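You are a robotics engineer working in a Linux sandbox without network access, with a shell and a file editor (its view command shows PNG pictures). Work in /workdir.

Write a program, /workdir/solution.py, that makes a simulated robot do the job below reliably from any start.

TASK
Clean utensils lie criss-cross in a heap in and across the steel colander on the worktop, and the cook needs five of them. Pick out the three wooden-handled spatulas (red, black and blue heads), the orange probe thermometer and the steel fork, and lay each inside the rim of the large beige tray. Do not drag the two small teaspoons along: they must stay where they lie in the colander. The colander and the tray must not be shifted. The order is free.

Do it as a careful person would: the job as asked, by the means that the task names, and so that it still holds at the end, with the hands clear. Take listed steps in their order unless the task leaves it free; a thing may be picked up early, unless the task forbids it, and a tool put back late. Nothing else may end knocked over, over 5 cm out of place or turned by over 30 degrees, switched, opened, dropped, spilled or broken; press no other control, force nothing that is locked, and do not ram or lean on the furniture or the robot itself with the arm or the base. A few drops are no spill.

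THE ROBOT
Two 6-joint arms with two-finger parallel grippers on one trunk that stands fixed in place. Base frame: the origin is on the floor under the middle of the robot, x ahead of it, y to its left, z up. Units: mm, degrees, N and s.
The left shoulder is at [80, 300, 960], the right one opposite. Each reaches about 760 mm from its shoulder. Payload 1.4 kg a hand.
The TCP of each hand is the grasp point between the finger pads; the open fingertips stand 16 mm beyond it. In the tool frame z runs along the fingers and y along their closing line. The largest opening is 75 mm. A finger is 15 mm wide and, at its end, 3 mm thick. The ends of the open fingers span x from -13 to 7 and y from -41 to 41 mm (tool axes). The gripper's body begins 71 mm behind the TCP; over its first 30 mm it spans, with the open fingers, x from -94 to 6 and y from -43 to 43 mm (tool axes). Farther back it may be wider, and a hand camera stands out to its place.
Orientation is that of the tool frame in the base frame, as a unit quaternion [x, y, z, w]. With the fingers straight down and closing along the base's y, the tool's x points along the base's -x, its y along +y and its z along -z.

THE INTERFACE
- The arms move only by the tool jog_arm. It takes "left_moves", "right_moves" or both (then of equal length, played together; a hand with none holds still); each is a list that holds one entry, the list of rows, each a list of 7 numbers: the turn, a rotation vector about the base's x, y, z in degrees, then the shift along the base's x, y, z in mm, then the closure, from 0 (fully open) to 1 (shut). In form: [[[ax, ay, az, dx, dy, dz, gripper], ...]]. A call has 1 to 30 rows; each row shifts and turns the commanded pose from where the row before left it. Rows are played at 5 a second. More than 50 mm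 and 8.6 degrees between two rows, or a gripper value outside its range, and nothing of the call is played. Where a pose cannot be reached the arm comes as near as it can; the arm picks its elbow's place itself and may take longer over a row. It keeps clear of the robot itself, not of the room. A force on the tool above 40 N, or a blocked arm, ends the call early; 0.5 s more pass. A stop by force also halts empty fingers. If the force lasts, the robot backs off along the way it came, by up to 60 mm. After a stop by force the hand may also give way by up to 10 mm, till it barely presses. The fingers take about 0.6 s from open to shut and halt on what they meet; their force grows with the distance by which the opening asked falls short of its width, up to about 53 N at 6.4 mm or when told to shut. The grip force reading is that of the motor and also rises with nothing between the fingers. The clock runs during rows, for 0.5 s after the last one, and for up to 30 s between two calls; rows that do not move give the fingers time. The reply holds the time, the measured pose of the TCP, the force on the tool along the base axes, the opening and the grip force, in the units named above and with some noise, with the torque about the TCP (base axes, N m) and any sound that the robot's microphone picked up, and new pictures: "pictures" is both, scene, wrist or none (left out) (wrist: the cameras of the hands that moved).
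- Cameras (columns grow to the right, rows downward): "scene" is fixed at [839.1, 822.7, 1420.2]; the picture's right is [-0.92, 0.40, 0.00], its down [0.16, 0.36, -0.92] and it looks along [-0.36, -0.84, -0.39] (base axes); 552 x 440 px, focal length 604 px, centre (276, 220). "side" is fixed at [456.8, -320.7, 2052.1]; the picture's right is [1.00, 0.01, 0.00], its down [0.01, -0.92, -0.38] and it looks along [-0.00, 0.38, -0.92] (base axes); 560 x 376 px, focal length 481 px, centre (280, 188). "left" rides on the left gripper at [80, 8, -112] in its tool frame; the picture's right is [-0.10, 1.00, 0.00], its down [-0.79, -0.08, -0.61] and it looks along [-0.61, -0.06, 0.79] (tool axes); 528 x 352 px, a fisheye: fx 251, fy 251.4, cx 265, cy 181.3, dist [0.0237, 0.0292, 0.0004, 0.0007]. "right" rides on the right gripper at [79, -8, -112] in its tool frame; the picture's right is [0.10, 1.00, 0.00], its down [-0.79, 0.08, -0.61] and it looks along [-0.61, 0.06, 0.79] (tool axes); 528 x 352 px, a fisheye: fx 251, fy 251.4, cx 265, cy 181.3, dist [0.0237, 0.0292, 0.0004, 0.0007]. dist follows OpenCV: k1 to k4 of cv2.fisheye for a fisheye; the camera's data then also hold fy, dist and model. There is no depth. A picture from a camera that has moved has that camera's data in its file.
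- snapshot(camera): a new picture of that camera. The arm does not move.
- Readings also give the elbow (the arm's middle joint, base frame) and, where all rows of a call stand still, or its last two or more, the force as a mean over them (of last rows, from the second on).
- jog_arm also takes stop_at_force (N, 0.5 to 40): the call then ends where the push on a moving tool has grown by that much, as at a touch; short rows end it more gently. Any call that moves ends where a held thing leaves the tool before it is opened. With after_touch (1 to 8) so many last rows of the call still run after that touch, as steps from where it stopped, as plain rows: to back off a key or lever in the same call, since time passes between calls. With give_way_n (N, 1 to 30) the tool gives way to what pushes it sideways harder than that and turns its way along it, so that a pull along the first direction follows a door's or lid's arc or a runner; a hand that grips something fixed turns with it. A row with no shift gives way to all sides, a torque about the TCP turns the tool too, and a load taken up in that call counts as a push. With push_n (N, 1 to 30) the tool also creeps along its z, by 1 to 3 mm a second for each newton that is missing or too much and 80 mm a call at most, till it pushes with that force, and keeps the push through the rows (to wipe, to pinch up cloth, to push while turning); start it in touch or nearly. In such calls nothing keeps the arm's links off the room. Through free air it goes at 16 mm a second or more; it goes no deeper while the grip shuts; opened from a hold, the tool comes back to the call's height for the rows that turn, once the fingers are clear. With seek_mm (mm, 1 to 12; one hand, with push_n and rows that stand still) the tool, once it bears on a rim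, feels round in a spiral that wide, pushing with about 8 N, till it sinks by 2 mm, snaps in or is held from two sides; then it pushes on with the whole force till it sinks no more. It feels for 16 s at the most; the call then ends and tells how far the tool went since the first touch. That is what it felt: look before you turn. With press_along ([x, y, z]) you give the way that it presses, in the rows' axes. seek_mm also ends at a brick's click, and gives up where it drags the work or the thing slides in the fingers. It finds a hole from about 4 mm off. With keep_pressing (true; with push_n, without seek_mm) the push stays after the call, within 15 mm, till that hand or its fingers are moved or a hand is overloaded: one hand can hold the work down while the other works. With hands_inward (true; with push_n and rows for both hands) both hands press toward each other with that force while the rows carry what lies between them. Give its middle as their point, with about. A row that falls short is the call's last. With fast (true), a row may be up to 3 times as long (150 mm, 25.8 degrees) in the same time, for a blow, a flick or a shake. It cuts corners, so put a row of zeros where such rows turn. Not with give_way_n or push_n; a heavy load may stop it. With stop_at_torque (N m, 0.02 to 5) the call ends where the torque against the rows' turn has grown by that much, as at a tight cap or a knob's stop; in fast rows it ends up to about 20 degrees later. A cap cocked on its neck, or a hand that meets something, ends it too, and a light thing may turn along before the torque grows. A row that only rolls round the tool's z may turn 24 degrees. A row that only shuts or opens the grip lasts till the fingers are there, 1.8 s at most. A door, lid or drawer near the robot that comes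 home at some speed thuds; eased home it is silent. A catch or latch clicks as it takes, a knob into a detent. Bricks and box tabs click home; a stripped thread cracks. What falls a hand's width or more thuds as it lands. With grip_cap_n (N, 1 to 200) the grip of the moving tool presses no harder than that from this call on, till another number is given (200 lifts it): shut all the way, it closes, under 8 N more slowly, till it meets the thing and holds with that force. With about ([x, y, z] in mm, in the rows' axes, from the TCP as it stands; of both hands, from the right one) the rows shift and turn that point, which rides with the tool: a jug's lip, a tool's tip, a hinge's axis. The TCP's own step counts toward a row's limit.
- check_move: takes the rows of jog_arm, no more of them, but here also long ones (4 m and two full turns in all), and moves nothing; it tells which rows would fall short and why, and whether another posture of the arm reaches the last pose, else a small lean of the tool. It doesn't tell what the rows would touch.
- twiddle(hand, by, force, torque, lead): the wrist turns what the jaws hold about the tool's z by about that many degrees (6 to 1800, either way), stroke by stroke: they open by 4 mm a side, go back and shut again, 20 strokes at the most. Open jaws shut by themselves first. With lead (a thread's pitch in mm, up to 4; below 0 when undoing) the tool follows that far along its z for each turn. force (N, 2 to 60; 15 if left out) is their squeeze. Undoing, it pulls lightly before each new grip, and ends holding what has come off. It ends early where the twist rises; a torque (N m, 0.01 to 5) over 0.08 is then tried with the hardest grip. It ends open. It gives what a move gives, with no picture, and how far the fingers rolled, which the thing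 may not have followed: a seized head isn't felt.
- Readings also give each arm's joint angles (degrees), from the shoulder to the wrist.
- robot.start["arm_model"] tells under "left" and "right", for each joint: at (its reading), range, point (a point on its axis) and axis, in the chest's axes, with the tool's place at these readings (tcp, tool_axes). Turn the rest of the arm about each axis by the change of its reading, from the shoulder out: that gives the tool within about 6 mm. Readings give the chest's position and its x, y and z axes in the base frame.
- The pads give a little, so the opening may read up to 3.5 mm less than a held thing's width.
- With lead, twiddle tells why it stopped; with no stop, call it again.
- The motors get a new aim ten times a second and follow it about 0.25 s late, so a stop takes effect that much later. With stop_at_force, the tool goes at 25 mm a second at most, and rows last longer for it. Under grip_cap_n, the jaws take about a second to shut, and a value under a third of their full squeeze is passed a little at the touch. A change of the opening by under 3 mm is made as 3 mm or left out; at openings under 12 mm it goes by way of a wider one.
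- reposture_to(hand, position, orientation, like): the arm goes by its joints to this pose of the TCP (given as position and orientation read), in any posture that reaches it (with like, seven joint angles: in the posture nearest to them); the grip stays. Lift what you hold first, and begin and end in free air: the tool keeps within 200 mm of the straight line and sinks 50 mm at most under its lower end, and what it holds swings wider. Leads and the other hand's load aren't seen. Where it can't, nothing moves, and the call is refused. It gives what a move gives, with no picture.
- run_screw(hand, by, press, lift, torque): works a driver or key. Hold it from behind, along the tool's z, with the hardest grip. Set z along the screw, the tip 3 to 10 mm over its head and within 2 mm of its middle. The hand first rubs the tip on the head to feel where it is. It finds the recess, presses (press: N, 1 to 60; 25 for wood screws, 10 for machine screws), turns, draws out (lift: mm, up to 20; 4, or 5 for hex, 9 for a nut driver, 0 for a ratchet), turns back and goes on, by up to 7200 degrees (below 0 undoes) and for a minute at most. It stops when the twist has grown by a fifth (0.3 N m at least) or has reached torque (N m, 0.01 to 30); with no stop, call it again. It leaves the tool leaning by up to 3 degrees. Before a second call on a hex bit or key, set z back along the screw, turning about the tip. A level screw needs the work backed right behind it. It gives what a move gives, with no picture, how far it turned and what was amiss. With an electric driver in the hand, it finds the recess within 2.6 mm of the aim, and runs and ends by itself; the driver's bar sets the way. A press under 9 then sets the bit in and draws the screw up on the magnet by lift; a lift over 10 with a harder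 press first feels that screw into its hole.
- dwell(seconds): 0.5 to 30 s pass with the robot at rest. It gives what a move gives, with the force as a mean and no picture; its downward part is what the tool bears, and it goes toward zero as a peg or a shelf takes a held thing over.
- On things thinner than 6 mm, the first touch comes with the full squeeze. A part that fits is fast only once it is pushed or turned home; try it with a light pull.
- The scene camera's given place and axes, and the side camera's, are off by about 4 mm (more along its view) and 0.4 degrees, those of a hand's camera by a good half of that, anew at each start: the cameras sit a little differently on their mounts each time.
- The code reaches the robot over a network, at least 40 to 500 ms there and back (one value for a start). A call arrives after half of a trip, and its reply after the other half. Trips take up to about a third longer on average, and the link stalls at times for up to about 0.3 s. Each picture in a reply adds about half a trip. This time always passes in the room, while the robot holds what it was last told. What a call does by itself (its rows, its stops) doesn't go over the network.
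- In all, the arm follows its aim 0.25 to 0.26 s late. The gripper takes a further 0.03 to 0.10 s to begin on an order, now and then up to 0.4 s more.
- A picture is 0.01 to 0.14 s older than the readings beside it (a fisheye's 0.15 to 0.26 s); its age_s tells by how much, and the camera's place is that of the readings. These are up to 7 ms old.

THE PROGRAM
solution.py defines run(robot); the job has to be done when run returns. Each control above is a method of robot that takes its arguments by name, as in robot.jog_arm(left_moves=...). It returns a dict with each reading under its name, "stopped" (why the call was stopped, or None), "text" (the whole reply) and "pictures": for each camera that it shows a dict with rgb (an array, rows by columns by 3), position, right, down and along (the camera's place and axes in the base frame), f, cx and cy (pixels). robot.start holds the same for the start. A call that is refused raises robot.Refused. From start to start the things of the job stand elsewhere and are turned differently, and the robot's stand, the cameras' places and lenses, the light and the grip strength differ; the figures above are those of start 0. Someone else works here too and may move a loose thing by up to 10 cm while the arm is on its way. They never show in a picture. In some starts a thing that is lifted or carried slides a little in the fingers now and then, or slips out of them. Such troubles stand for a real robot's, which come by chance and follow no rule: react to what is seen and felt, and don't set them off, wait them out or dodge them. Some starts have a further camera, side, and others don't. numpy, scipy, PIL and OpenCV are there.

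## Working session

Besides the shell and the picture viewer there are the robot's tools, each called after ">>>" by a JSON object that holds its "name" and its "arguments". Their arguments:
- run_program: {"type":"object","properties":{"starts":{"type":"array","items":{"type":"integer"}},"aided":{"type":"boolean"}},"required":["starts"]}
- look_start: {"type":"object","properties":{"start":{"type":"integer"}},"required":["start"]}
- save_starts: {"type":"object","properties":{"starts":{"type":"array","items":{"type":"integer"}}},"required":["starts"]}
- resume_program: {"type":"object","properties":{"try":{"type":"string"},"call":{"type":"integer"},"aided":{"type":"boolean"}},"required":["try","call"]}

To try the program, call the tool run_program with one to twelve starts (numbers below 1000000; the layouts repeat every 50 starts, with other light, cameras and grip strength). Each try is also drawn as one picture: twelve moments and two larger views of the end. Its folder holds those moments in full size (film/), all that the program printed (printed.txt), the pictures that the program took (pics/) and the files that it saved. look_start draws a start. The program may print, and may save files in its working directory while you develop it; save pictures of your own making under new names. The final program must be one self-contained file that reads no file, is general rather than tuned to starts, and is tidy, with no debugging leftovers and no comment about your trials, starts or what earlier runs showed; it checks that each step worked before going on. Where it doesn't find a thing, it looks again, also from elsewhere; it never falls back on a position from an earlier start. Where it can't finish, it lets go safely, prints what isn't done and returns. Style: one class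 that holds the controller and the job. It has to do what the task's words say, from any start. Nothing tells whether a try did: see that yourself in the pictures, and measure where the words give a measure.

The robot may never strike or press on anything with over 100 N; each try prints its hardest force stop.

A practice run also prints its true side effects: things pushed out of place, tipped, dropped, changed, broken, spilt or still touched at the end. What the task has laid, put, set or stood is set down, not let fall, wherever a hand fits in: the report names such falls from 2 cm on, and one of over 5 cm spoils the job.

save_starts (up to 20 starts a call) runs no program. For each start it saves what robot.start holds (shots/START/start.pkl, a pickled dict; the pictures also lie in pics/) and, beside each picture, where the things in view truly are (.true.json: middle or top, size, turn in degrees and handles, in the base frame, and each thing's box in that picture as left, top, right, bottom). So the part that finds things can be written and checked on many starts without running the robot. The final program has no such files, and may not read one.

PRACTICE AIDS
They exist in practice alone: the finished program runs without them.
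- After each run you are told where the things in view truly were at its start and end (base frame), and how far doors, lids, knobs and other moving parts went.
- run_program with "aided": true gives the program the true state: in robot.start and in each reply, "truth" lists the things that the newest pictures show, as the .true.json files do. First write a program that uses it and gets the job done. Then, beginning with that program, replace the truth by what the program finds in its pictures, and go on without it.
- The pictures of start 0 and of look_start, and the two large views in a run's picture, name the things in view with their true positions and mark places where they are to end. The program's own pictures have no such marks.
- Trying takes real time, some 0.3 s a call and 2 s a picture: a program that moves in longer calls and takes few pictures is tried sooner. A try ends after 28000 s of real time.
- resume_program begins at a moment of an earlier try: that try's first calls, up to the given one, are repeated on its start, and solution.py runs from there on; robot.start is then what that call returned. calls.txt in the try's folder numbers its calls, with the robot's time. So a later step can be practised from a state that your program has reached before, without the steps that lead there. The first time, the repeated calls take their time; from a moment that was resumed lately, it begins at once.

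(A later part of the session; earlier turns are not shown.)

```bash
cd /workdir/dev; ls; wc -l src/*; cat mk.sh; cat src/a_geo.py
```

```text
base.py
built.py
cal1.py
cal2.py
cal3.py
cal4.py
cal_004_start0.pkl
cal_005_start102.pkl
cal_005_start12.pkl
cal_005_start205.pkl
devtail.py
fit.py
grip.py
kin.py
lib.py
m_scene.png
m_side.png
mk.sh
ortho.py
src
summ.py
t0.py
t1.py
t2.py
t3.py
t4.py
tfam.py
tfork.py
tplan.py
truth.py
v.png
v2.png
  314 src/a_geo.py
   94 src/ba_vis.py
   28 src/bb_class.py
  275 src/c_see.py
  242 src/d_plan.py
   48 src/e_move.py
  157 src/f_job.py
 1158 total
#!/bin/sh
cd /workdir/dev; (cat src/*.py; echo; echo "USE_TRUTH=${1:-False}"; cat devtail.py) > ../solution.py; python -c "import ast;ast.parse(open('../solution.py').read())"; wc -l ../solution.py
"""Moves five utensils from the heap in the colander onto the tray.

The arms' readings are off by centimetres, so one Kalman filter holds the errors of arms and cameras
together with the poses of the things, and every picture corrects it. Grasps, places and paths are
sampled and checked against that picture of the scene. Lengths are in mm, angles in degrees unless
they are part of a twist (shift, then rotation vector in radians); poses are 4 x 4 matrices.
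"""
from collections import namedtuple
from functools import cache
from types import SimpleNamespace

import cv2
import numpy as np
from scipy.linalg import block_diag
from scipy.spatial.transform import Rotation

# The arms.
SIDE = {'left': 1.0, 'right': -1.0}
OTHER = {'left': 'right', 'right': 'left'}
ARM_ROOT = {hand: np.array([60.0, 300.0 * side, 960.0]) for hand, side in SIDE.items()}
SHOULDER, UPPER_ARM, FOREARM, FOREARM_BEND, WRIST = 20.0, 264.0, 252.2, np.radians(13.76), 74.0
WRIST_TO_TCP = np.array([44.0, 0.0, 166.3])
JOINT_LIMITS = np.array([[-148, 173], [-88, 118], [2, 175], [-88, 88], [2, 178], [-118, 118]], float)
JOINT_WEIGHTS = np.array([3.0, 2.5, 2.0, 1.3, 1.2, 0.6])
PARKED = np.array([-25.0, -20.0, 65.0, 70.0, 90.0, 0.0])
FULL_GAP = 75.0
PAD_DEPTH = 6.0
TIP_GAP = 2.5
RELEASE = 7.0
APPROACH = 45.0
LIFT = 18.0
HOVER = 35.0
HANDOVER_COST = 6.0
MARGIN = 25.0

# Spread of an arm's errors: joint zeros, sag per N m, tilt and shift of its root, shift of the tool,
# twist of the camera on its mount.
ARM_ERRORS = np.r_[0.6, 0.6, 0.6, 2.3, 2.3, 2.3, 0.04, 0.06, 0.7, 0.7, 0.015, 0.015, 7, 7, 7,
                   1.5, 1.5, 1.5, 1.3, 1.3, 1.3, 0.003, 0.003, 0.003]
FIXED_CAMERA_ERRORS = np.r_[4, 4, 4, 0.006, 0.006, 0.006]
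ERRORS = {'left': ARM_ERRORS, 'right': ARM_ERRORS, 'scene': FIXED_CAMERA_ERRORS, 'side': FIXED_CAMERA_ERRORS}
VIEW_ERRORS = np.r_[0.7, 0.7, 0.7, 0.002, 0.002, 0.002]

# The things. Each is made of rounded slabs that lie along its own x axis.
Slab = namedtuple('Slab', 'kind x0 x1 half z0 z1 corner edge')
HANDLE = Slab('wood', -145, 62, 9, -5, 5, 3, 3.7)
HEAD = Slab(None, 60, 145, 30, -4.6, 2, 13, 2.2)
RED, BLUE, BLACK = 'red spatula', 'blue spatula', 'black spatula'
THERMOMETER, FORK, COLANDER, TRAY = 'thermometer', 'fork', 'colander', 'tray'
SHAPES = {
    RED: (HANDLE, HEAD._replace(kind='red')),
    BLUE: (HANDLE, HEAD._replace(kind='blue')),
    BLACK: (HANDLE, HEAD._replace(kind='black')),
    THERMOMETER: (Slab('orange', -110, -2, 16.3, -8.3, 9, 9, 2.1), Slab('steel', -2, 110, 1.8, -1.8, 1.8, 1, 1.7)),
    FORK: (Slab('steel', -95, 36, 5, -1.7, 1.7, 2, 1), Slab('steel', 36, 96, 12, -1.5, 1.5, 2, 1)),
    COLANDER: (Slab('rim', -119.4, 119.4, 119.4, -3, 3, 119.4, 3), Slab('rim', -113, 113, 113, -3, -3, 113, 0)),
    TRAY: (Slab('rim', -175, 175, 137.5, 23, 25, 31, 1),),
}
UTENSILS = (RED, BLUE, BLACK, THERMOMETER, FORK)
# Stretches of a utensil on which the fingers may close: their width, by how much the hand may be
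# rolled round the utensil or skewed against it, and what it costs to use them.
Grip = namedtuple('Grip', 'first last width roll skew cost')
SPATULA_GRIPS = (Grip(-132, 45, 18, 56, 0, 0), Grip(80, 125, 60, 15, 0, 2))
GRIPS = {RED: SPATULA_GRIPS, BLUE: SPATULA_GRIPS, BLACK: SPATULA_GRIPS,
         THERMOMETER: (Grip(-78, -15, 33, 28, 0, 0), Grip(20, 90, 3.6, 60, 0, 4)),
         FORK: (Grip(-70, 28, 10, 30, 24, 0), Grip(28, 60, 24, 20, 24, 1))}
BALANCE = {RED: 10, BLUE: 10, BLACK: 10, THERMOMETER: -45, FORK: 0}
# The colander's origin is the middle of its rim, the tray's the middle of its floor.
BOWL_RADIUS, BOWL_WALL, BOWL_DEPTH, COLANDER_HEIGHT, COLANDER_REACH = 116.0, 3.5, 100.0, 124.0, 150.0
TRAY_WALL, TRAY_FLOOR, TRAY_LANES = 20.0, 3.0, np.array([-79.0, 0.0, 79.0])
WORKTOP, HEAP_HEIGHT = 910.0, 230.0
WORKSPACE = ((220, -650, WORKTOP), (860, 650, WORKTOP + HEAP_HEIGHT))

# How the things look. A colour is a centre and a spread in log(red / green) and log(green / blue).
COLOURS = {'red': ((1.0, 0.03), 0.22), 'blue': ((-0.55, -0.58), 0.22), 'wood': ((0.25, 0.41), 0.13),
           'orange': ((0.76, 0.42), 0.18), 'black': ((0.0, 0.0), 0.12)}
SHARES = {RED: (0.5, 0.5), BLUE: (0.5, 0.5), BLACK: (0.7, 0.3), THERMOMETER: (0.85, 0.15), FORK: (0.6, 0.4),
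          COLANDER: (0.5, 0.5), TRAY: (1.0,)}
# Spots (x, y, z, weight) that speak for or against a pose: the thermometer's display, the tray's floor.
MARKS = {THERMOMETER: ('orange', np.array([(-77, 0, 9, 0.15), (-94, 0, 12, -0.05), (-42, 0, 9, -0.05), (-31, 0, 9, -0.05)])),
         TRAY: ('busy', np.array([(x, y, 0, -0.05) for x in range(-120, 121, 60) for y in (-75, -25, 25, 75)]))}
# The share of an outline that a picture confirms by chance.
CHANCE = {RED: 0.25, BLUE: 0.25, BLACK: 0.3, THERMOMETER: 0.25, FORK: 0.3, COLANDER: 0.3, TRAY: 0.3}
PATCHES = {RED: ('red', np.r_[103.0, 0, 0]), BLUE: ('blue', np.r_[103.0, 0, 0]), THERMOMETER: ('orange', np.r_[-60.0, 0, 0])}
NEW_SPREAD = dict.fromkeys(UTENSILS, np.r_[15, 15, 15, 0.2, 0.15, 0.15])
HELD_SPREAD = np.r_[8, 2, 3, 0.15, 0.08, 0.06]
NEW_SPREAD.update({COLANDER: np.r_[15, 15, 10, 0.015, 0.015, 0.001], TRAY: np.r_[15, 15, 5, 0.003, 0.003, 0.1]})


def unit(v):
    return v / np.maximum(np.linalg.norm(v, axis=-1, keepdims=True), 1e-9)


def frame(position=(0, 0, 0), axes=np.eye(3)):
    position = np.asarray(position, float)
    pose = np.zeros(np.broadcast_shapes(position.shape[:-1], axes.shape[:-2]) + (4, 4))
    pose[..., :3, :3], pose[..., :3, 3], pose[..., 3, 3] = axes, position, 1
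    return pose


def shift(x=0.0, y=0.0, z=0.0):
    return frame(np.stack(np.broadcast_arrays(x, y, z), -1))


def rotation(vector):
    return Rotation.from_rotvec(np.reshape(vector, (-1, 3))).as_matrix().reshape(np.shape(vector) + (3,))


def turn(axis, degrees):
    return frame(axes=rotation(np.radians(degrees)[..., None] * np.eye(3)['xyz'.index(axis)]))


def invert(pose):
    back = np.swapaxes(pose[..., :3, :3], -1, -2)
    return frame(-(back @ pose[..., :3, 3:])[..., 0], back)


def apply(pose, points):
    return points @ np.swapaxes(pose[..., :3, :3], -1, -2) + pose[..., None, :3, 3]


def nudge(pose, twist):
    """Shifts a pose and turns it about its own origin, in the base's axes."""
    return frame(pose[..., :3, 3] + twist[..., :3], rotation(twist[..., 3:]) @ pose[..., :3, :3])


def twist_between(start, end):
    turned = end[..., :3, :3] @ np.swapaxes(start[..., :3, :3], -1, -2)
    vector = Rotation.from_matrix(turned.reshape(-1, 3, 3)).as_rotvec().reshape(turned.shape[:-1])
    return np.concatenate([end[..., :3, 3] - start[..., :3, 3], vector], -1)


def picture_pose(picture):
    left, _, right = np.linalg.svd(np.stack([picture['right'], picture['down'], picture['along']], -1))
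    return frame(picture['position'], left @ right)


def grid(*values):
    return [axis.ravel() for axis in np.meshgrid(*values, indexing='ij')]


def arm_plane(heading):
    cos, sin = np.cos(heading), np.sin(heading)
    return np.stack([cos, sin, 0 * cos], -1), np.stack([-sin, cos, 0 * cos], -1)


def pitched(outward, angle):
    return np.cos(angle)[..., None] * outward - np.sin(angle)[..., None] * np.array([0, 0, 1.0])


def forward(hand, joints):
    """Pose of the TCP, and the places of shoulder, elbow and the two wrist joints."""
    side, q = SIDE[hand], np.moveaxis(np.radians(joints), -1, 0)
    outward, across = arm_plane(-side * q[0])
    pitch = q[1] + q[2] + q[3] - np.pi / 2
    along, normal = pitched(outward, pitch), pitched(outward, pitch + np.pi / 2)
    shoulder = ARM_ROOT[hand] + SHOULDER * outward
    elbow = shoulder + UPPER_ARM * pitched(outward, q[1] - np.pi / 2)
    wrist = elbow + FOREARM * pitched(outward, pitch - q[3] - FOREARM_BEND)
    knuckle = wrist + WRIST * along
    z = np.sin(q[4])[..., None] * along - side * np.cos(q[4])[..., None] * across
    x = np.cos(q[5])[..., None] * normal - side * np.sin(q[5])[..., None] * np.cross(z, normal)
    axes = np.stack([x, np.cross(z, x), z], -1)
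    return frame(knuckle + axes @ WRIST_TO_TCP, axes), np.stack([shoulder, elbow, wrist, knuckle], -2)


def inverse(hand, pose):
    """Joint angles for a pose of the TCP, and the reach to spare in mm."""
    side, x, z = SIDE[hand], pose[..., :3, 0], pose[..., :3, 2]
    knuckle = pose[..., :3, 3] - pose[..., :3, :3] @ WRIST_TO_TCP - ARM_ROOT[hand]
    heading = np.arctan2(knuckle[..., 1], knuckle[..., 0])
    outward, across = arm_plane(heading)
    pitch = np.arctan2(-z[..., 2], (z * outward).sum(-1))
    out = (knuckle * outward).sum(-1) - SHOULDER - WRIST * np.cos(pitch)
    up = knuckle[..., 2] + WRIST * np.sin(pitch)
    span, rise = np.hypot(out, up), np.arctan2(up, out)
    at_shoulder = np.arccos(np.clip((UPPER_ARM**2 + span**2 - FOREARM**2) / (2 * UPPER_ARM * span), -1, 1))
    at_wrist = np.arccos(np.clip((FOREARM**2 + span**2 - UPPER_ARM**2) / (2 * FOREARM * span), -1, 1))
    normal = pitched(outward, pitch + np.pi / 2)
    joints = [-side * heading,
              np.pi / 2 - rise - at_shoulder,
              at_shoulder + at_wrist + FOREARM_BEND,
              pitch + rise - at_wrist - FOREARM_BEND,
              np.arccos(np.clip(-side * (z * across).sum(-1), -1, 1)),
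              -side * np.arctan2((x * np.cross(z, normal)).sum(-1), (x * normal).sum(-1))]
    return np.degrees(np.stack(joints, -1)), UPPER_ARM + FOREARM - span


def joint_errors(joints, errors):
    """How far the joints truly stand from their readings: their zeros and their sag under gravity."""
    q = np.moveaxis(np.radians(joints), -1, 0)
    wrist = (0.83 + 0.44 * np.sin(q[4])) * np.sin(q[1] + q[2] + q[3])
    elbow = wrist + 4.6 * np.sin(q[1] + q[2] - FOREARM_BEND)
    knuckle = -0.44 * np.cos(q[4]) * np.cos(q[1] + q[2] + q[3])
    sag = np.stack([elbow + 7.5 * np.sin(q[1]), elbow, wrist, knuckle], -1) * errors[..., 6:10]
    return errors[..., :6] + sag @ np.eye(6)[1:5]


def root_error(hand, errors):
    tilt = rotation(errors[..., 10:12] @ np.eye(3)[:2])
    return frame(ARM_ROOT[hand] + errors[..., 12:15], tilt) @ frame(-ARM_ROOT[hand])


def true_forward(hand, joints, errors):
    pose, links = forward(hand, joints + joint_errors(joints, errors))
    root = root_error(hand, errors)
    return root @ pose @ frame(errors[..., 15:18]), apply(root, links)


def backed_off(pose, length):
    """The tool drawn back and up, in the plane between its fingers."""
    return pose @ frame(length * unit(unit(pose[..., 2, :3] * [1, 0, 1]) - [0, 0, 1]))


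def gripper_spheres(gap):
    """Spheres (x, y, z, radius) in the tool frame that line fingers, body and camera."""
    spheres = []
    for z in (14.4, 10, 5, -1, -8, -16, -24, -33, -42, -52, -62):
        radius = np.interp(z, (-61, -43, -25, 14), (11.5, 9, 4, 1.6))
        back = np.interp(z, (-61, -55, -38, -2, 16), (-92, -70, -44, -18, -2))
        for x in np.linspace(back + radius, 5 - radius, 2 + (z < 0) + (z < -50)):
            spheres += [(x, side * (gap / 2 + radius), z, radius) for side in (1, -1)]
    spheres += [(1, y, z, 6) for y in np.linspace(-38, 38, 9) for z in (-76, -84)]
    spheres += [(x, y, -82, 14) for x in (-83, -61, -39, -17) for y in (-33, 33)]
    spheres += [(-44, 0, z, 35) for z in (-110, -150, -185)]
    spheres += [(x, 0, -120, 10) for x in (5, 22, 39, 56)] + [(86, y, -120, 22) for y in (-8, 8)]
    return np.array(spheres)


def utensil_spheres(name, slabs=2):
    spheres = []
    for slab in SHAPES[name][:slabs]:
        radius = (slab.z1 - slab.z0) / 2
        along = np.linspace(slab.x0 + radius, slab.x1 - radius, 2 + int((slab.x1 - slab.x0) / 16))
        across = np.linspace(radius - slab.half, slab.half - radius, 1 + int(np.ceil((slab.half - radius) / 15)))
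        spheres += [(x, y, slab.z0 + radius, radius) for x in along for y in across]
    return np.array(spheres)


def moved(pose, spheres):
    centres = apply(pose, spheres[..., :3])
    return np.concatenate([centres, np.broadcast_to(spheres[..., 3:], centres.shape[:-1] + (1,))], -1)


def beyond_outline(slab, points):
    """Signed distance from a slab's outline, seen along its z axis."""
    x = np.abs(points[..., 0] - (slab.x0 + slab.x1) / 2) - (slab.x1 - slab.x0) / 2 + slab.corner
    y = np.abs(points[..., 1]) - slab.half + slab.corner
    return np.hypot(np.maximum(x, 0), np.maximum(y, 0)) + np.minimum(np.maximum(x, y), 0) - slab.corner


def box_distance(sideways, upward):
    return np.hypot(np.maximum(sideways, 0), np.maximum(upward, 0)) + np.minimum(np.maximum(sideways, upward), 0)


def distance(name, points):
    """Distance from a thing's surface of points that are given in its own frame."""
    z = points[..., 2]
    if name == COLANDER:
        radius = np.hypot(points[..., 0], points[..., 1])
        wall = np.hypot(np.hypot(radius, np.minimum(z, 0)) - BOWL_RADIUS, np.maximum(z, 0)) - BOWL_WALL
        bottom = box_distance(radius - 65, z + BOWL_DEPTH)
        ears = box_distance(np.maximum(BOWL_RADIUS - radius, radius - COLANDER_REACH), np.abs(z + 2) - 4)
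        return np.minimum(wall, np.minimum(bottom, ears))
    if name == TRAY:
        rim = SHAPES[TRAY][0]
        return box_distance(np.abs(beyond_outline(rim, points) + 7) - 7, z - rim.z1)
    return np.min([box_distance(beyond_outline(slab, points), np.maximum(z - slab.z1, slab.z0 - z))
                   for slab in SHAPES[name]], 0)


def shortfall(value, wanted):
    return np.maximum(1 - value / wanted, 0) ** 2


def softmin(costs, scale):
    weights = np.exp((costs.min() - costs) / scale)
    return weights / weights.sum()


def sphere_gap(these, those):
    """Smallest gap between each set of spheres and its counterpart."""
    a, b = these[..., :3], those[..., :3]
    squares = (a * a).sum(-1)[..., None] + (b * b).sum(-1)[..., None, :] - 2 * a @ np.swapaxes(b, -1, -2)
    return (np.sqrt(np.maximum(squares, 0)) - these[..., 3:] - those[..., None, :, 3]).min((-1, -2))


def hold_pose(along, roll, skew, lean, depth, flip):
    """Pose of the tool in the frame of the utensil that it holds."""
    return shift(along) @ turn('z', flip + skew) @ turn('x', roll) @ turn('y', 180 - lean) @ shift(z=-depth)


def opening(width):
    return min(width + 20, FULL_GAP)


def depth_below(pose, spheres):
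    """How far spheres reach below z = 0 at this pose."""
    return (spheres[:, 3] - pose[..., 2, :3] @ spheres[:, :3].T).max(-1) - pose[..., 2, 3]


def release_gap(width):
    return min(max(width + RELEASE, 14), FULL_GAP)


def pivoted(degrees):
    """The change of a hold when the utensil turns between the pads."""
    return shift(z=PAD_DEPTH) @ turn('y', degrees) @ shift(z=-PAD_DEPTH)


def separation(name, one, other):
    """How far apart two poses of a thing are, at its worst end."""
    ends = np.array([(-120.0, 0, 0), (120, 0, 0)]) * (name != COLANDER)
    return np.linalg.norm(apply(one, ends) - apply(other, ends), axis=-1).max(-1)
```

```bash
cd /workdir/dev; cat src/ba_vis.py src/bb_class.py src/c_see.py
```

```text
def outline(slab, spacing):
    """Points round a slab at half its height, and their outward normals."""
    centres = np.array([(slab.x1, slab.half), (slab.x0, slab.half), (slab.x0, -slab.half), (slab.x1, -slab.half)])
    centres = centres - slab.corner * np.array([(1, 1), (-1, 1), (-1, -1), (1, -1)])
    corner = np.arange(8) // 2
    lengths = np.linalg.norm(np.diff(centres[np.r_[corner, 0]], axis=0), axis=-1) + np.tile((slab.corner * np.pi / 2, 0), 4)
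    marks = np.r_[0, np.cumsum(lengths + 1e-6)]
    count = int(marks[-1] / spacing) + 1
    steps = (np.arange(count) + 0.5) * marks[-1] / count
    angles = np.interp(steps, marks, (np.arange(9) + 1) // 2 * np.pi / 2)
    normals = np.stack([np.cos(angles), np.sin(angles), 0 * angles], -1)
    spine = [np.interp(steps, marks, centres[np.r_[corner, 0], k]) for k in (0, 1)]
    return np.stack(spine + [0 * steps + (slab.z0 + slab.z1) / 2], -1) + slab.corner * normals, normals


@cache
def template(name, spacing):
    """For each slab of a thing, the part of its outline that no other slab covers."""
    parts = []
    for slab in SHAPES[name]:
        points, normals = outline(slab, spacing * (2.5 if slab.kind == 'rim' else 1))
        bare = np.ones(len(points), bool)
        for other in SHAPES[name]:
            if other is not slab and slab.kind != 'rim':
                bare &= beyond_outline(other, points) > 1
        parts.append((slab, points[bare].astype(np.float32), normals[bare].astype(np.float32)))
    return parts


def silhouette(slab, points, normals, eye):
    """Moves outline points to where an eye sees the slab's edge; gives them with the surface's normals."""
    sight = eye[..., None, :] - points
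    facing = (normals * sight).sum(-1) * np.sign(sight[..., 2])
    outward = normals * np.abs(sight[..., 2:])
    outward[..., 2] = -facing
    outward = unit(outward)
    edge = points + slab.edge * (outward - normals)
    edge[..., 2] += np.sign(outward[..., 2]) * ((slab.z1 - slab.z0) / 2 - slab.edge)
    return edge, outward


def project(lens, points):
    """Pixels of points that are given in the camera's frame."""
    x, y, z = np.moveaxis(points, -1, 0)
    if lens.get('model') == 'fisheye':
        radius = np.sqrt(x * x + y * y + 1e-9)
        angle = np.arctan2(radius, z)
        square, k = angle * angle, [float(term) for term in lens['dist']]
        scale = angle * (1 + square * (k[0] + square * (k[1] + square * (k[2] + square * k[3])))) / radius
    else:
        scale = 1 / np.maximum(z, 1)
    return np.stack([float(lens['f']) * scale * x + float(lens['cx']),
                     float(lens.get('fy', lens['f'])) * scale * y + float(lens['cy'])], -1)


def sample(image, pixels):
    flat = pixels.reshape(-1, 2).astype(np.float32) - 0.5
    rows = np.resize(flat, (len(flat) // 512 + 1, 512, 2))
    values = cv2.remap(image, rows, None, cv2.INTER_LINEAR).reshape((-1,) + image.shape[2:])
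    return values[:len(flat)].reshape(pixels.shape[:-1] + image.shape[2:])


def feature_maps(image):
    """How much each pixel looks like each colour, and its edge as a vector of twice the normal's angle."""
    logs = np.log(image + 8)
    chroma = logs[..., :2] - logs[..., 1:]
    pale = (image.min(-1) >= np.percentile(image.min(-1), 70)) & (image.max(-1) < 250) & (np.abs(chroma).max(-1) < 0.3)
    if pale.any():
        chroma = chroma - 0.8 * np.median(chroma[pale], 0)
    maps = {kind: np.exp(-(((chroma - centre) ** 2).sum(-1) / spread**2) ** 2 / 8) for kind, (centre, spread) in COLOURS.items()}
    maps['black'] /= 1 + np.exp((image.max(-1) - 115) / 15)
    dx, dy = (cv2.Scharr(np.sqrt(image + 8), -1, *order, scale=1 / 32) for order in ((1, 0), (0, 1)))
    xx, xy, yy = (cv2.GaussianBlur((a * b).mean(-1), (0, 0), 0.8) for a, b in ((dx, dx), (dx, dy), (dy, dy)))
    maps['edge'] = np.stack([xx - yy, 2 * xy], -1) / (xx + yy + 0.1**2)[..., None]
    maps['busy'] = np.maximum(np.linalg.norm(maps['edge'], axis=-1), image.max(-1) < 70)
    return {kind: values.astype(np.float32) for kind, values in maps.items()}


def blurred(view, kind, pixels):
    level = int(round(2 * np.log2(max(pixels, 0.5))))
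    if (kind, level) not in view.maps:
        view.maps[kind, level] = cv2.GaussianBlur(view.maps[kind], (0, 0), 2 ** (level / 2))
    return view.maps[kind, level]


def behind_bowl(colander, eye, points):
    """Whether the colander's wall lies between an eye and these points."""
    start, ray = points - colander[:3, 3].astype(points.dtype), unit(eye.astype(points.dtype) - points)
    middle = -(start * ray).sum(-1)
    half = np.sqrt(np.maximum(middle**2 + BOWL_RADIUS**2 - (start * start).sum(-1), 0))
    return np.any([(half > 0) & (way > 8) & (start[..., 2] + way * ray[..., 2] < 2)
                   for way in (middle - half, middle + half)], 0)


class Trouble(Exception):
    """A step did not work."""


class UtensilJob:
    """Controller and job."""

    def __init__(self, robot):
        self.robot, self.state = robot, robot.start
        self.rng = np.random.default_rng(0)
        pictures = robot.start['pictures']
        self.fixed = [camera for camera in ('scene', 'side') if camera in pictures]
        self.mounts = {hand: invert(forward(hand, self.joints(hand))[0]) @ picture_pose(pictures[hand]) for hand in SIDE}
        self.errors = {camera: 0 * spread for camera, spread in ERRORS.items()}
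        self.pose, self.held = {}, None
        self.closure = {hand: 1 - self.gap(hand) / FULL_GAP for hand in SIDE}
        spreads = {**ERRORS, **NEW_SPREAD}
        ends = np.cumsum([len(spread) for spread in spreads.values()])
        self.block = {name: np.arange(end - len(spreads[name]), end) for name, end in zip(spreads, ends)}
        self.covariance = np.diag(np.concatenate(list(spreads.values())) ** 2)

    def joints(self, hand):
        return np.delete(np.array(self.state[hand + '_joint angles'], float), 2)

    def gap(self, hand):
        return self.state[hand + '_finger_gap']

    # Seeing.

    def camera_pose(self, view, errors):
        if view.camera not in SIDE:
            return nudge(view.given, errors)
        mount = self.mounts[view.camera] @ frame(errors[..., 18:21], rotation(errors[..., 21:]))
        return true_forward(view.camera, view.joints, errors)[0] @ mount

    def camera_jacobian(self, view):
        """The camera's twist for a change of each of its errors."""
        errors, steps = self.errors[view.camera], ERRORS[view.camera] / 20
        return twist_between(self.camera_pose(view, errors), self.camera_pose(view, errors + np.diag(steps))).T / steps

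    def make_view(self, camera, picture):
        image = cv2.GaussianBlur(picture['rgb'].astype(np.float32), (0, 0), 0.6)
        view = SimpleNamespace(camera=camera, lens=picture, image=image, maps=feature_maps(image), given=picture_pose(picture),
                               joints=self.joints(camera) if camera in SIDE else None, patches={})
        view.pose = self.camera_pose(view, self.errors[camera])
        robot = np.zeros(image.shape[:2], np.uint8)
        for hand in SIDE:
            spheres = moved(invert(view.pose), self.arm_spheres(hand, self.joints(hand), self.gap(hand)))
            ranges = np.linalg.norm(spheres[:, :3], axis=-1)
            radii = picture['f'] * (spheres[:, 3] + (2.5 if hand == camera else 6)) / ranges
            for pixel, radius, ahead in zip(project(picture, spheres[:, :3]), radii, spheres[:, 2] > spheres[:, 3] + 30):
                if ahead:
                    cv2.circle(robot, tuple(np.clip(pixel, -9999, 9999).astype(int)), int(radius + 1), 1, -1)
        view.free = 1 - cv2.morphologyEx(robot, cv2.MORPH_CLOSE, np.ones((9, 9), np.uint8))
        view.free[:4], view.free[-4:], view.free[:, :4], view.free[:, -4:] = 0, 0, 0, 0
        return view

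    def contour(self, view, part, poses):
        """A slab's edge at these poses: its points, their pixels, and the pixel step for 1 mm outward."""
        local = (invert(view.pose) @ poses).astype(np.float32)
        edge, outward = silhouette(*part, invert(local)[..., :3, 3].astype(np.float32))
        pixels = project(view.lens, apply(local, edge))
        return apply(poses.astype(np.float32), edge), pixels, project(view.lens, apply(local, edge + outward)) - pixels

    def uncovered(self, view, name):
        """The part of a picture that neither the robot nor a thing that is easier to find accounts for."""
        mask = view.free.copy()
        for other in () if name in (RED, BLUE) else UTENSILS[:list(SHAPES).index(name)]:
            for part in template(other, 10) if other in self.pose else ():
                _, pixels, steps = self.contour(view, part, self.pose[other])
                if np.abs(pixels).max() < 2000:
                    cv2.fillPoly(mask, [(pixels + 2.5 * steps).astype(np.int32)], 0)
        return mask.astype(np.float32)

    def seen(self, view, name, mask, points, pixels):
        visible = sample(mask, pixels) > 0.99
        if name != COLANDER and COLANDER in self.pose:
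            visible &= ~behind_bowl(self.pose[COLANDER], view.pose[:3, 3], points)
        return visible

    def evidence(self, name, poses, views, masks, blur):
        """For each pose, how much of the thing's outline the views confirm, and how much they could show."""
        support, shown = np.zeros((2, len(poses)))
        for view, mask in zip(views, masks):
            scale = view.lens['f'] / np.median(np.linalg.norm(poses[:, :3, 3] - view.pose[:3, 3], axis=-1))
            width = max(blur * scale, 0.7 + blur / 6)
            parts = template(name, 24 if blur > 3 else 12)
            for part, share in zip(parts, SHARES[name]):
                slab = part[0]
                points, pixels, steps = self.contour(view, part, poses)
                if slab.kind in COLOURS:
                    colour = blurred(view, slab.kind, width)
                    value = sample(colour, pixels - min(2.5 + blur, slab.half - 2) * steps)
                    value -= (0.3 if slab.kind == 'black' else 0.8) * sample(colour, pixels + (2.5 + 1.5 * blur) * steps)
                else:
                    x, y = np.moveaxis(unit(steps), -1, 0)
                    edge = sample(blurred(view, 'edge', width), pixels)
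                    value = edge[..., 0] * (x * x - y * y) + edge[..., 1] * 2 * x * y
                visible = self.seen(view, name, mask, points, pixels)
                support += share * (value * visible).mean(-1)
                shown += share * visible.mean(-1)
            if name in MARKS:
                kind, marks = MARKS[name]
                points = apply(poses, marks[:, :3]).astype(np.float32)
                pixels = project(view.lens, apply(invert(view.pose).astype(np.float32), points))
                support += (sample(blurred(view, kind, width), pixels) * self.seen(view, name, mask, points, pixels)) @ marks[:, 3]
        return support, shown

    def search(self, name, views, seeds, blur):
        """Climbs from seed poses to the one that the views confirm best."""
        masks = [self.uncovered(view, name) for view in views]
        loose = np.array([1, 1, 1, 0.02, 0.008, 0.008]) if name in UTENSILS else np.array([1, 1, 0.5, 0, 0, 0.005])
        poses, count = seeds, 900 if len(seeds) > 1000 else 300
        while True:
            parts = [self.evidence(name, poses[k:k + 5000], views, masks, blur) for k in range(0, len(poses), 5000)]
            support, shown = np.concatenate(parts, -1)
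            scores = support - CHANCE[name] / (0.7 + blur / 4) * shown - self.implausibility(name, poses)
            order = np.argsort(-scores)
            if blur < 1.3:
                k = order[0]
                return SimpleNamespace(pose=poses[k], score=scores[k], quality=support[k] / (shown[k] + 0.1), shown=shown[k])
            blur *= 0.8
            parents = poses[order[(self.rng.random(count) ** 2 * min(count / 10, len(poses))).astype(int)]]
            twists = self.rng.normal(0, blur * loose, (count, 6)) * self.rng.random((count, 1))
            poses = parents @ frame(twists[:, :3], rotation(twists[:, 3:]))

    def implausibility(self, name, poses):
        """Things lie on or just over the worktop, and most likely upright."""
        height = poses[:, 2, 3] - WORKTOP
        if name not in UTENSILS:
            return ((height - (TRAY_FLOOR if name == TRAY else COLANDER_HEIGHT + 10)) / 80) ** 2
        return 0.1 * poses[:, 2, 1] ** 2 + (np.minimum(height, 0) / 30) ** 2

    def seeds(self, name, views):
        """Poses all over the worktop at which a thing may lie."""
        if name == COLANDER:
            x, y, z = grid(np.arange(300, 860, 10), np.arange(-600, 601, 10), WORKTOP + COLANDER_HEIGHT + np.array([0, 16]))
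            return shift(x, y, z)
        if name == TRAY:
            x, y, heading = grid(np.arange(350, 780, 16), np.arange(-640, 641, 16), np.arange(-90, 90, 7.5))
            return shift(x, y, WORKTOP + TRAY_FLOOR) @ turn('z', heading)
        slab = SHAPES[name][1 if name in (RED, BLUE) else 0]
        points = self.rng.uniform(*WORKSPACE, (200000, 3)).astype(np.float32)
        votes = np.zeros(len(points))
        for view in views:
            pixels = project(view.lens, apply(invert(view.pose).astype(np.float32), points))
            votes += (sample(blurred(view, slab.kind, 3), pixels) - 0.3) * sample(self.uncovered(view, name), pixels)
        points = points[self.rng.choice(np.argsort(-votes - 0.3 * self.rng.random(len(votes)))[:1000], 15000)]
        heading, along = self.rng.uniform((0, slab.x0 + 25), (360, slab.x1 - 25), (len(points), 2)).T
        return frame(points) @ turn('z', heading) @ turn('y', self.rng.normal(0, 15, len(points))) @ shift(-along)

    def measure(self, view, name, mask, width):
        """Matches a thing's outline with the picture's edges: points, pixel normals, offsets and weights."""
        found = []
        for part in template(name, 7):
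            points, pixels, steps = self.contour(view, part, self.pose[name])
            visible = self.seen(view, name, mask, points, pixels)
            if visible.any():
                normals, scale = unit(steps[visible]), np.maximum(np.linalg.norm(steps[visible], axis=-1), 1)[:, None]
                offsets = np.arange(-int(5 * width * scale.max()) - 6, int(5 * width * scale.max()) + 7) / 2
                probes = pixels[visible, None] + offsets[:, None] * normals[:, None]
                along = normals[:, None, ::-1] * np.float32([1.2, -1.2])
                profile = sum(sample(view.image, probes + k * along) for k in (-1, 0, 1)) / 3
                slope = np.linalg.norm(profile[:, 4:-2] - profile[:, 2:-4], axis=-1)
                before, here, after = slope[:, :-2], slope[:, 1:-1], slope[:, 2:]
                peak = (here >= before) & (here > after) & (sample(mask, probes[:, 4:-4]) > 0.99)
                offsets = offsets[4:-4] + peak * 0.25 * (after - before) / np.maximum(2 * here - after - before, 1e-3)
                weights = peak * here**2 / (here**2 + 12**2) * np.exp(-0.5 * (offsets / (width * scale)) ** 2)
                if part[0].kind in COLOURS:
                    colour = sample(view.maps[part[0].kind], probes)
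                    weights *= np.clip(colour[:, :-8] - colour[:, 8:] * (part[0].kind != 'black'), 0, 1)
                total = weights.sum(-1)
                found.append((points[visible], normals, (weights * offsets).sum(-1) / (total + 1e-9),
                              total / (total + 0.3) / (1.5 * width * scale[:, 0]) ** 2))
        return [np.concatenate(column) for column in zip(*found)]

    def measure_patch(self, view, name, mask, width):
        """The same for the middle of a utensil's patch of colour."""
        if name not in view.patches:
            return []
        points = apply(self.pose[name], PATCHES[name][1][None])
        offsets = view.patches[name] - project(view.lens, apply(invert(view.pose), points))[0]
        noise = 8 * view.lens['f'] / np.linalg.norm(points - view.pose[:3, 3])
        return points.repeat(2, 0), np.eye(2), offsets, np.full(2, 1 / (noise**2 + offsets @ offsets / width))

    def find_patch(self, name, views):
        """Matches a utensil's patch of colour across views whose cameras may still be off by degrees."""
        kind, middle = PATCHES[name]
        points, votes, matches = self.rng.uniform(*WORKSPACE, (100000, 3)), 0, []
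        for view in views:
            patches = cv2.morphologyEx((view.maps[kind] > 0.5) * view.free, cv2.MORPH_CLOSE, np.ones((7, 7), np.uint8))
            _, _, stats, centres = cv2.connectedComponentsWithStats(patches)
            large = 1 + np.argsort(-stats[1:, cv2.CC_STAT_AREA])[:6]
            local = apply(invert(view.pose), points)
            area = stats[large, cv2.CC_STAT_AREA] * (local**2).sum(-1, keepdims=True) / view.lens['f'] ** 2
            spread = view.lens['f'] * (0.08 if view.camera in SIDE else 0.02)
            miss = ((project(view.lens, local)[:, None] - centres[large]) ** 2).sum(-1) / spread**2
            fits = np.exp(-(miss + np.log(area / 2200) ** 2) / 2)
            votes = votes + fits.max(-1, initial=0)
            matches.append((fits, centres[large]))
        best = np.argmax(votes)
        for view, (fits, centres) in zip(views, matches):
            view.patches.pop(name, None)
            if fits[best].max(initial=0) > 0.08:
                view.patches[name] = centres[fits[best].argmax()]
        return frame(points[best] - middle) if sum(name in view.patches for view in views) >= 2 else None

    def update(self, views, names, measure, widths):
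        """One iterated filter step on the errors of arms and cameras and the poses of the things."""
        size, errors, poses = len(self.covariance), dict(self.errors), dict(self.pose)
        prior = block_diag(np.linalg.inv(self.covariance), *[np.diag(VIEW_ERRORS**-2.0)] * len(views))
        masks = [{name: self.uncovered(view, name) for name in names} for view in views]
        change = np.zeros(len(prior))
        for width in widths:
            normal, gradient = prior.copy(), -prior @ change
            for k, view in enumerate(views):
                camera, own = self.camera_jacobian(view), size + 6 * k + np.arange(6)
                for name in names:
                    match = measure(view, name, masks[k][name], width)
                    if not match:
                        continue
                    points, normals, offsets, weights = match
                    probes = project(view.lens, apply(invert(view.pose), points + 0.1 * np.eye(4, 3)[:, None]))
                    pull = 10 * ((probes[:3] - probes[3]) * normals).sum(-1).T
                    by_camera = -np.hstack([pull, np.cross(points - view.pose[:3, 3], pull)])
                    rows = np.hstack([by_camera @ camera, by_camera, pull, np.cross(points - self.pose[name][:3, 3], pull)])
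                    columns = np.r_[self.block[view.camera], own, self.block[name]]
                    normal[np.ix_(columns, columns)] += rows.T @ (rows * weights[:, None])
                    gradient[columns] += rows.T @ (weights * offsets)
            change += np.linalg.solve(normal, gradient)
            self.errors = {camera: errors[camera] + change[self.block[camera]] for camera in errors}
            self.pose = {name: nudge(poses[name], change[self.block[name]]) for name in poses}
            for view, own in zip(views, change[size:].reshape(-1, 6)):
                view.pose = nudge(self.camera_pose(view, self.errors[view.camera]), own)
        self.covariance = np.linalg.inv(normal)[:size, :size]

    def assume(self, name, pose, spread=None):
        """Starts a thing's estimate anew, with a spread that is given in its own axes."""
        block, axes = self.block[name], block_diag(pose[:3, :3], pose[:3, :3])
        self.pose[name] = pose
        self.covariance[block], self.covariance[:, block] = 0, 0
        self.covariance[np.ix_(block, block)] = axes * (NEW_SPREAD[name] if spread is None else spread) ** 2 @ axes.T

    def loosen(self, names, millimetres):
        for name in names:
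            self.covariance[self.block[name], self.block[name]] += (NEW_SPREAD[name] / 15 * millimetres) ** 2

    def look(self, cameras):
        """Takes pictures once the arms stand still."""
        self.state = self.robot.dwell(seconds=0.5)
        return [self.make_view(camera, self.robot.snapshot(camera=camera)['pictures'][camera]) for camera in cameras]

    def register(self, views):
        """Ties views from arms that aren't calibrated yet to one another by the utensils' patches of colour."""
        for name in PATCHES:
            pose = self.find_patch(name, views)
            if pose is not None:
                self.assume(name, pose, np.r_[60, 60, 60, 0.01, 0.01, 0.01])
        self.update(views, list(self.pose), self.measure_patch, (100, 100, 30, 10, 3, 3))
        places = {name: apply(pose, PATCHES[name][1][None])[0] for name, pose in self.pose.items()}
        self.pose = {}
        return places

    def judge(self, name, views, pose):
        support, shown = self.evidence(name, pose[None], views, [self.uncovered(view, name) for view in views], 1.2)
        return SimpleNamespace(pose=pose, score=support[0] - CHANCE[name] * shown[0], quality=support[0] / (shown[0] + 0.1), shown=shown[0])

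    def locate(self, name, views, expected):
        """Checks a thing against the views and looks for it elsewhere if they don't confirm it."""
        old = self.judge(name, views, expected) if expected is not None else None
        if old and (old.quality > CHANCE[name] + 0.25 or old.shown < 0.4):
            return old.shown >= 0.4
        found = []
        if old:
            twists = self.rng.normal(0, NEW_SPREAD[name], (1500, 6)) * self.rng.random((1500, 1))
            found.append(self.search(name, views, expected @ frame(twists[:, :3], rotation(twists[:, 3:])), 5))
        if not old or found[0].quality < CHANCE[name] + 0.25:
            found.append(self.search(name, views, self.seeds(name, views), 8))
        new = max(found, key=lambda result: result.score)
        if new.quality > CHANCE[name] + 0.15 and new.shown > 0.5 and (not old or new.score > old.score + 0.12 * old.shown):
            self.assume(name, new.pose)
            return True
        if old and old.quality < CHANCE[name] - 0.1 and old.shown > 1 and name in UTENSILS:
            del self.pose[name]
        return bool(old and old.quality > CHANCE[name])

    def digest(self, views, wanted=()):
        """Brings the estimates of all known things, and of the wanted ones, up to date; gives those seen."""
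        self.loosen([name for name in self.pose if name in UTENSILS], 0.7)
        self.loosen([name for name in self.pose if name not in UTENSILS], 0.3)
        if self.held:
            self.assume(self.held.name, self.tool(self.held.hand) @ invert(self.held.hold), HELD_SPREAD)
        saved = self.errors, self.pose, self.covariance
        self.update(views, list(self.pose), self.measure, (4, 3, 2.2, 1.6, 1.2))
        expected = self.pose
        self.errors, self.pose, self.covariance = saved
        seen = [name for name in SHAPES if (name in expected or name in wanted) and self.locate(name, views, expected.get(name))]
        self.update(views, seen, self.measure, (4, 3, 2.2, 1.6, 1.2, 1, 1))
        if self.held and self.held.name in seen:
            self.held.hold = invert(self.pose[self.held.name]) @ self.tool(self.held.hand)
        return seen
```

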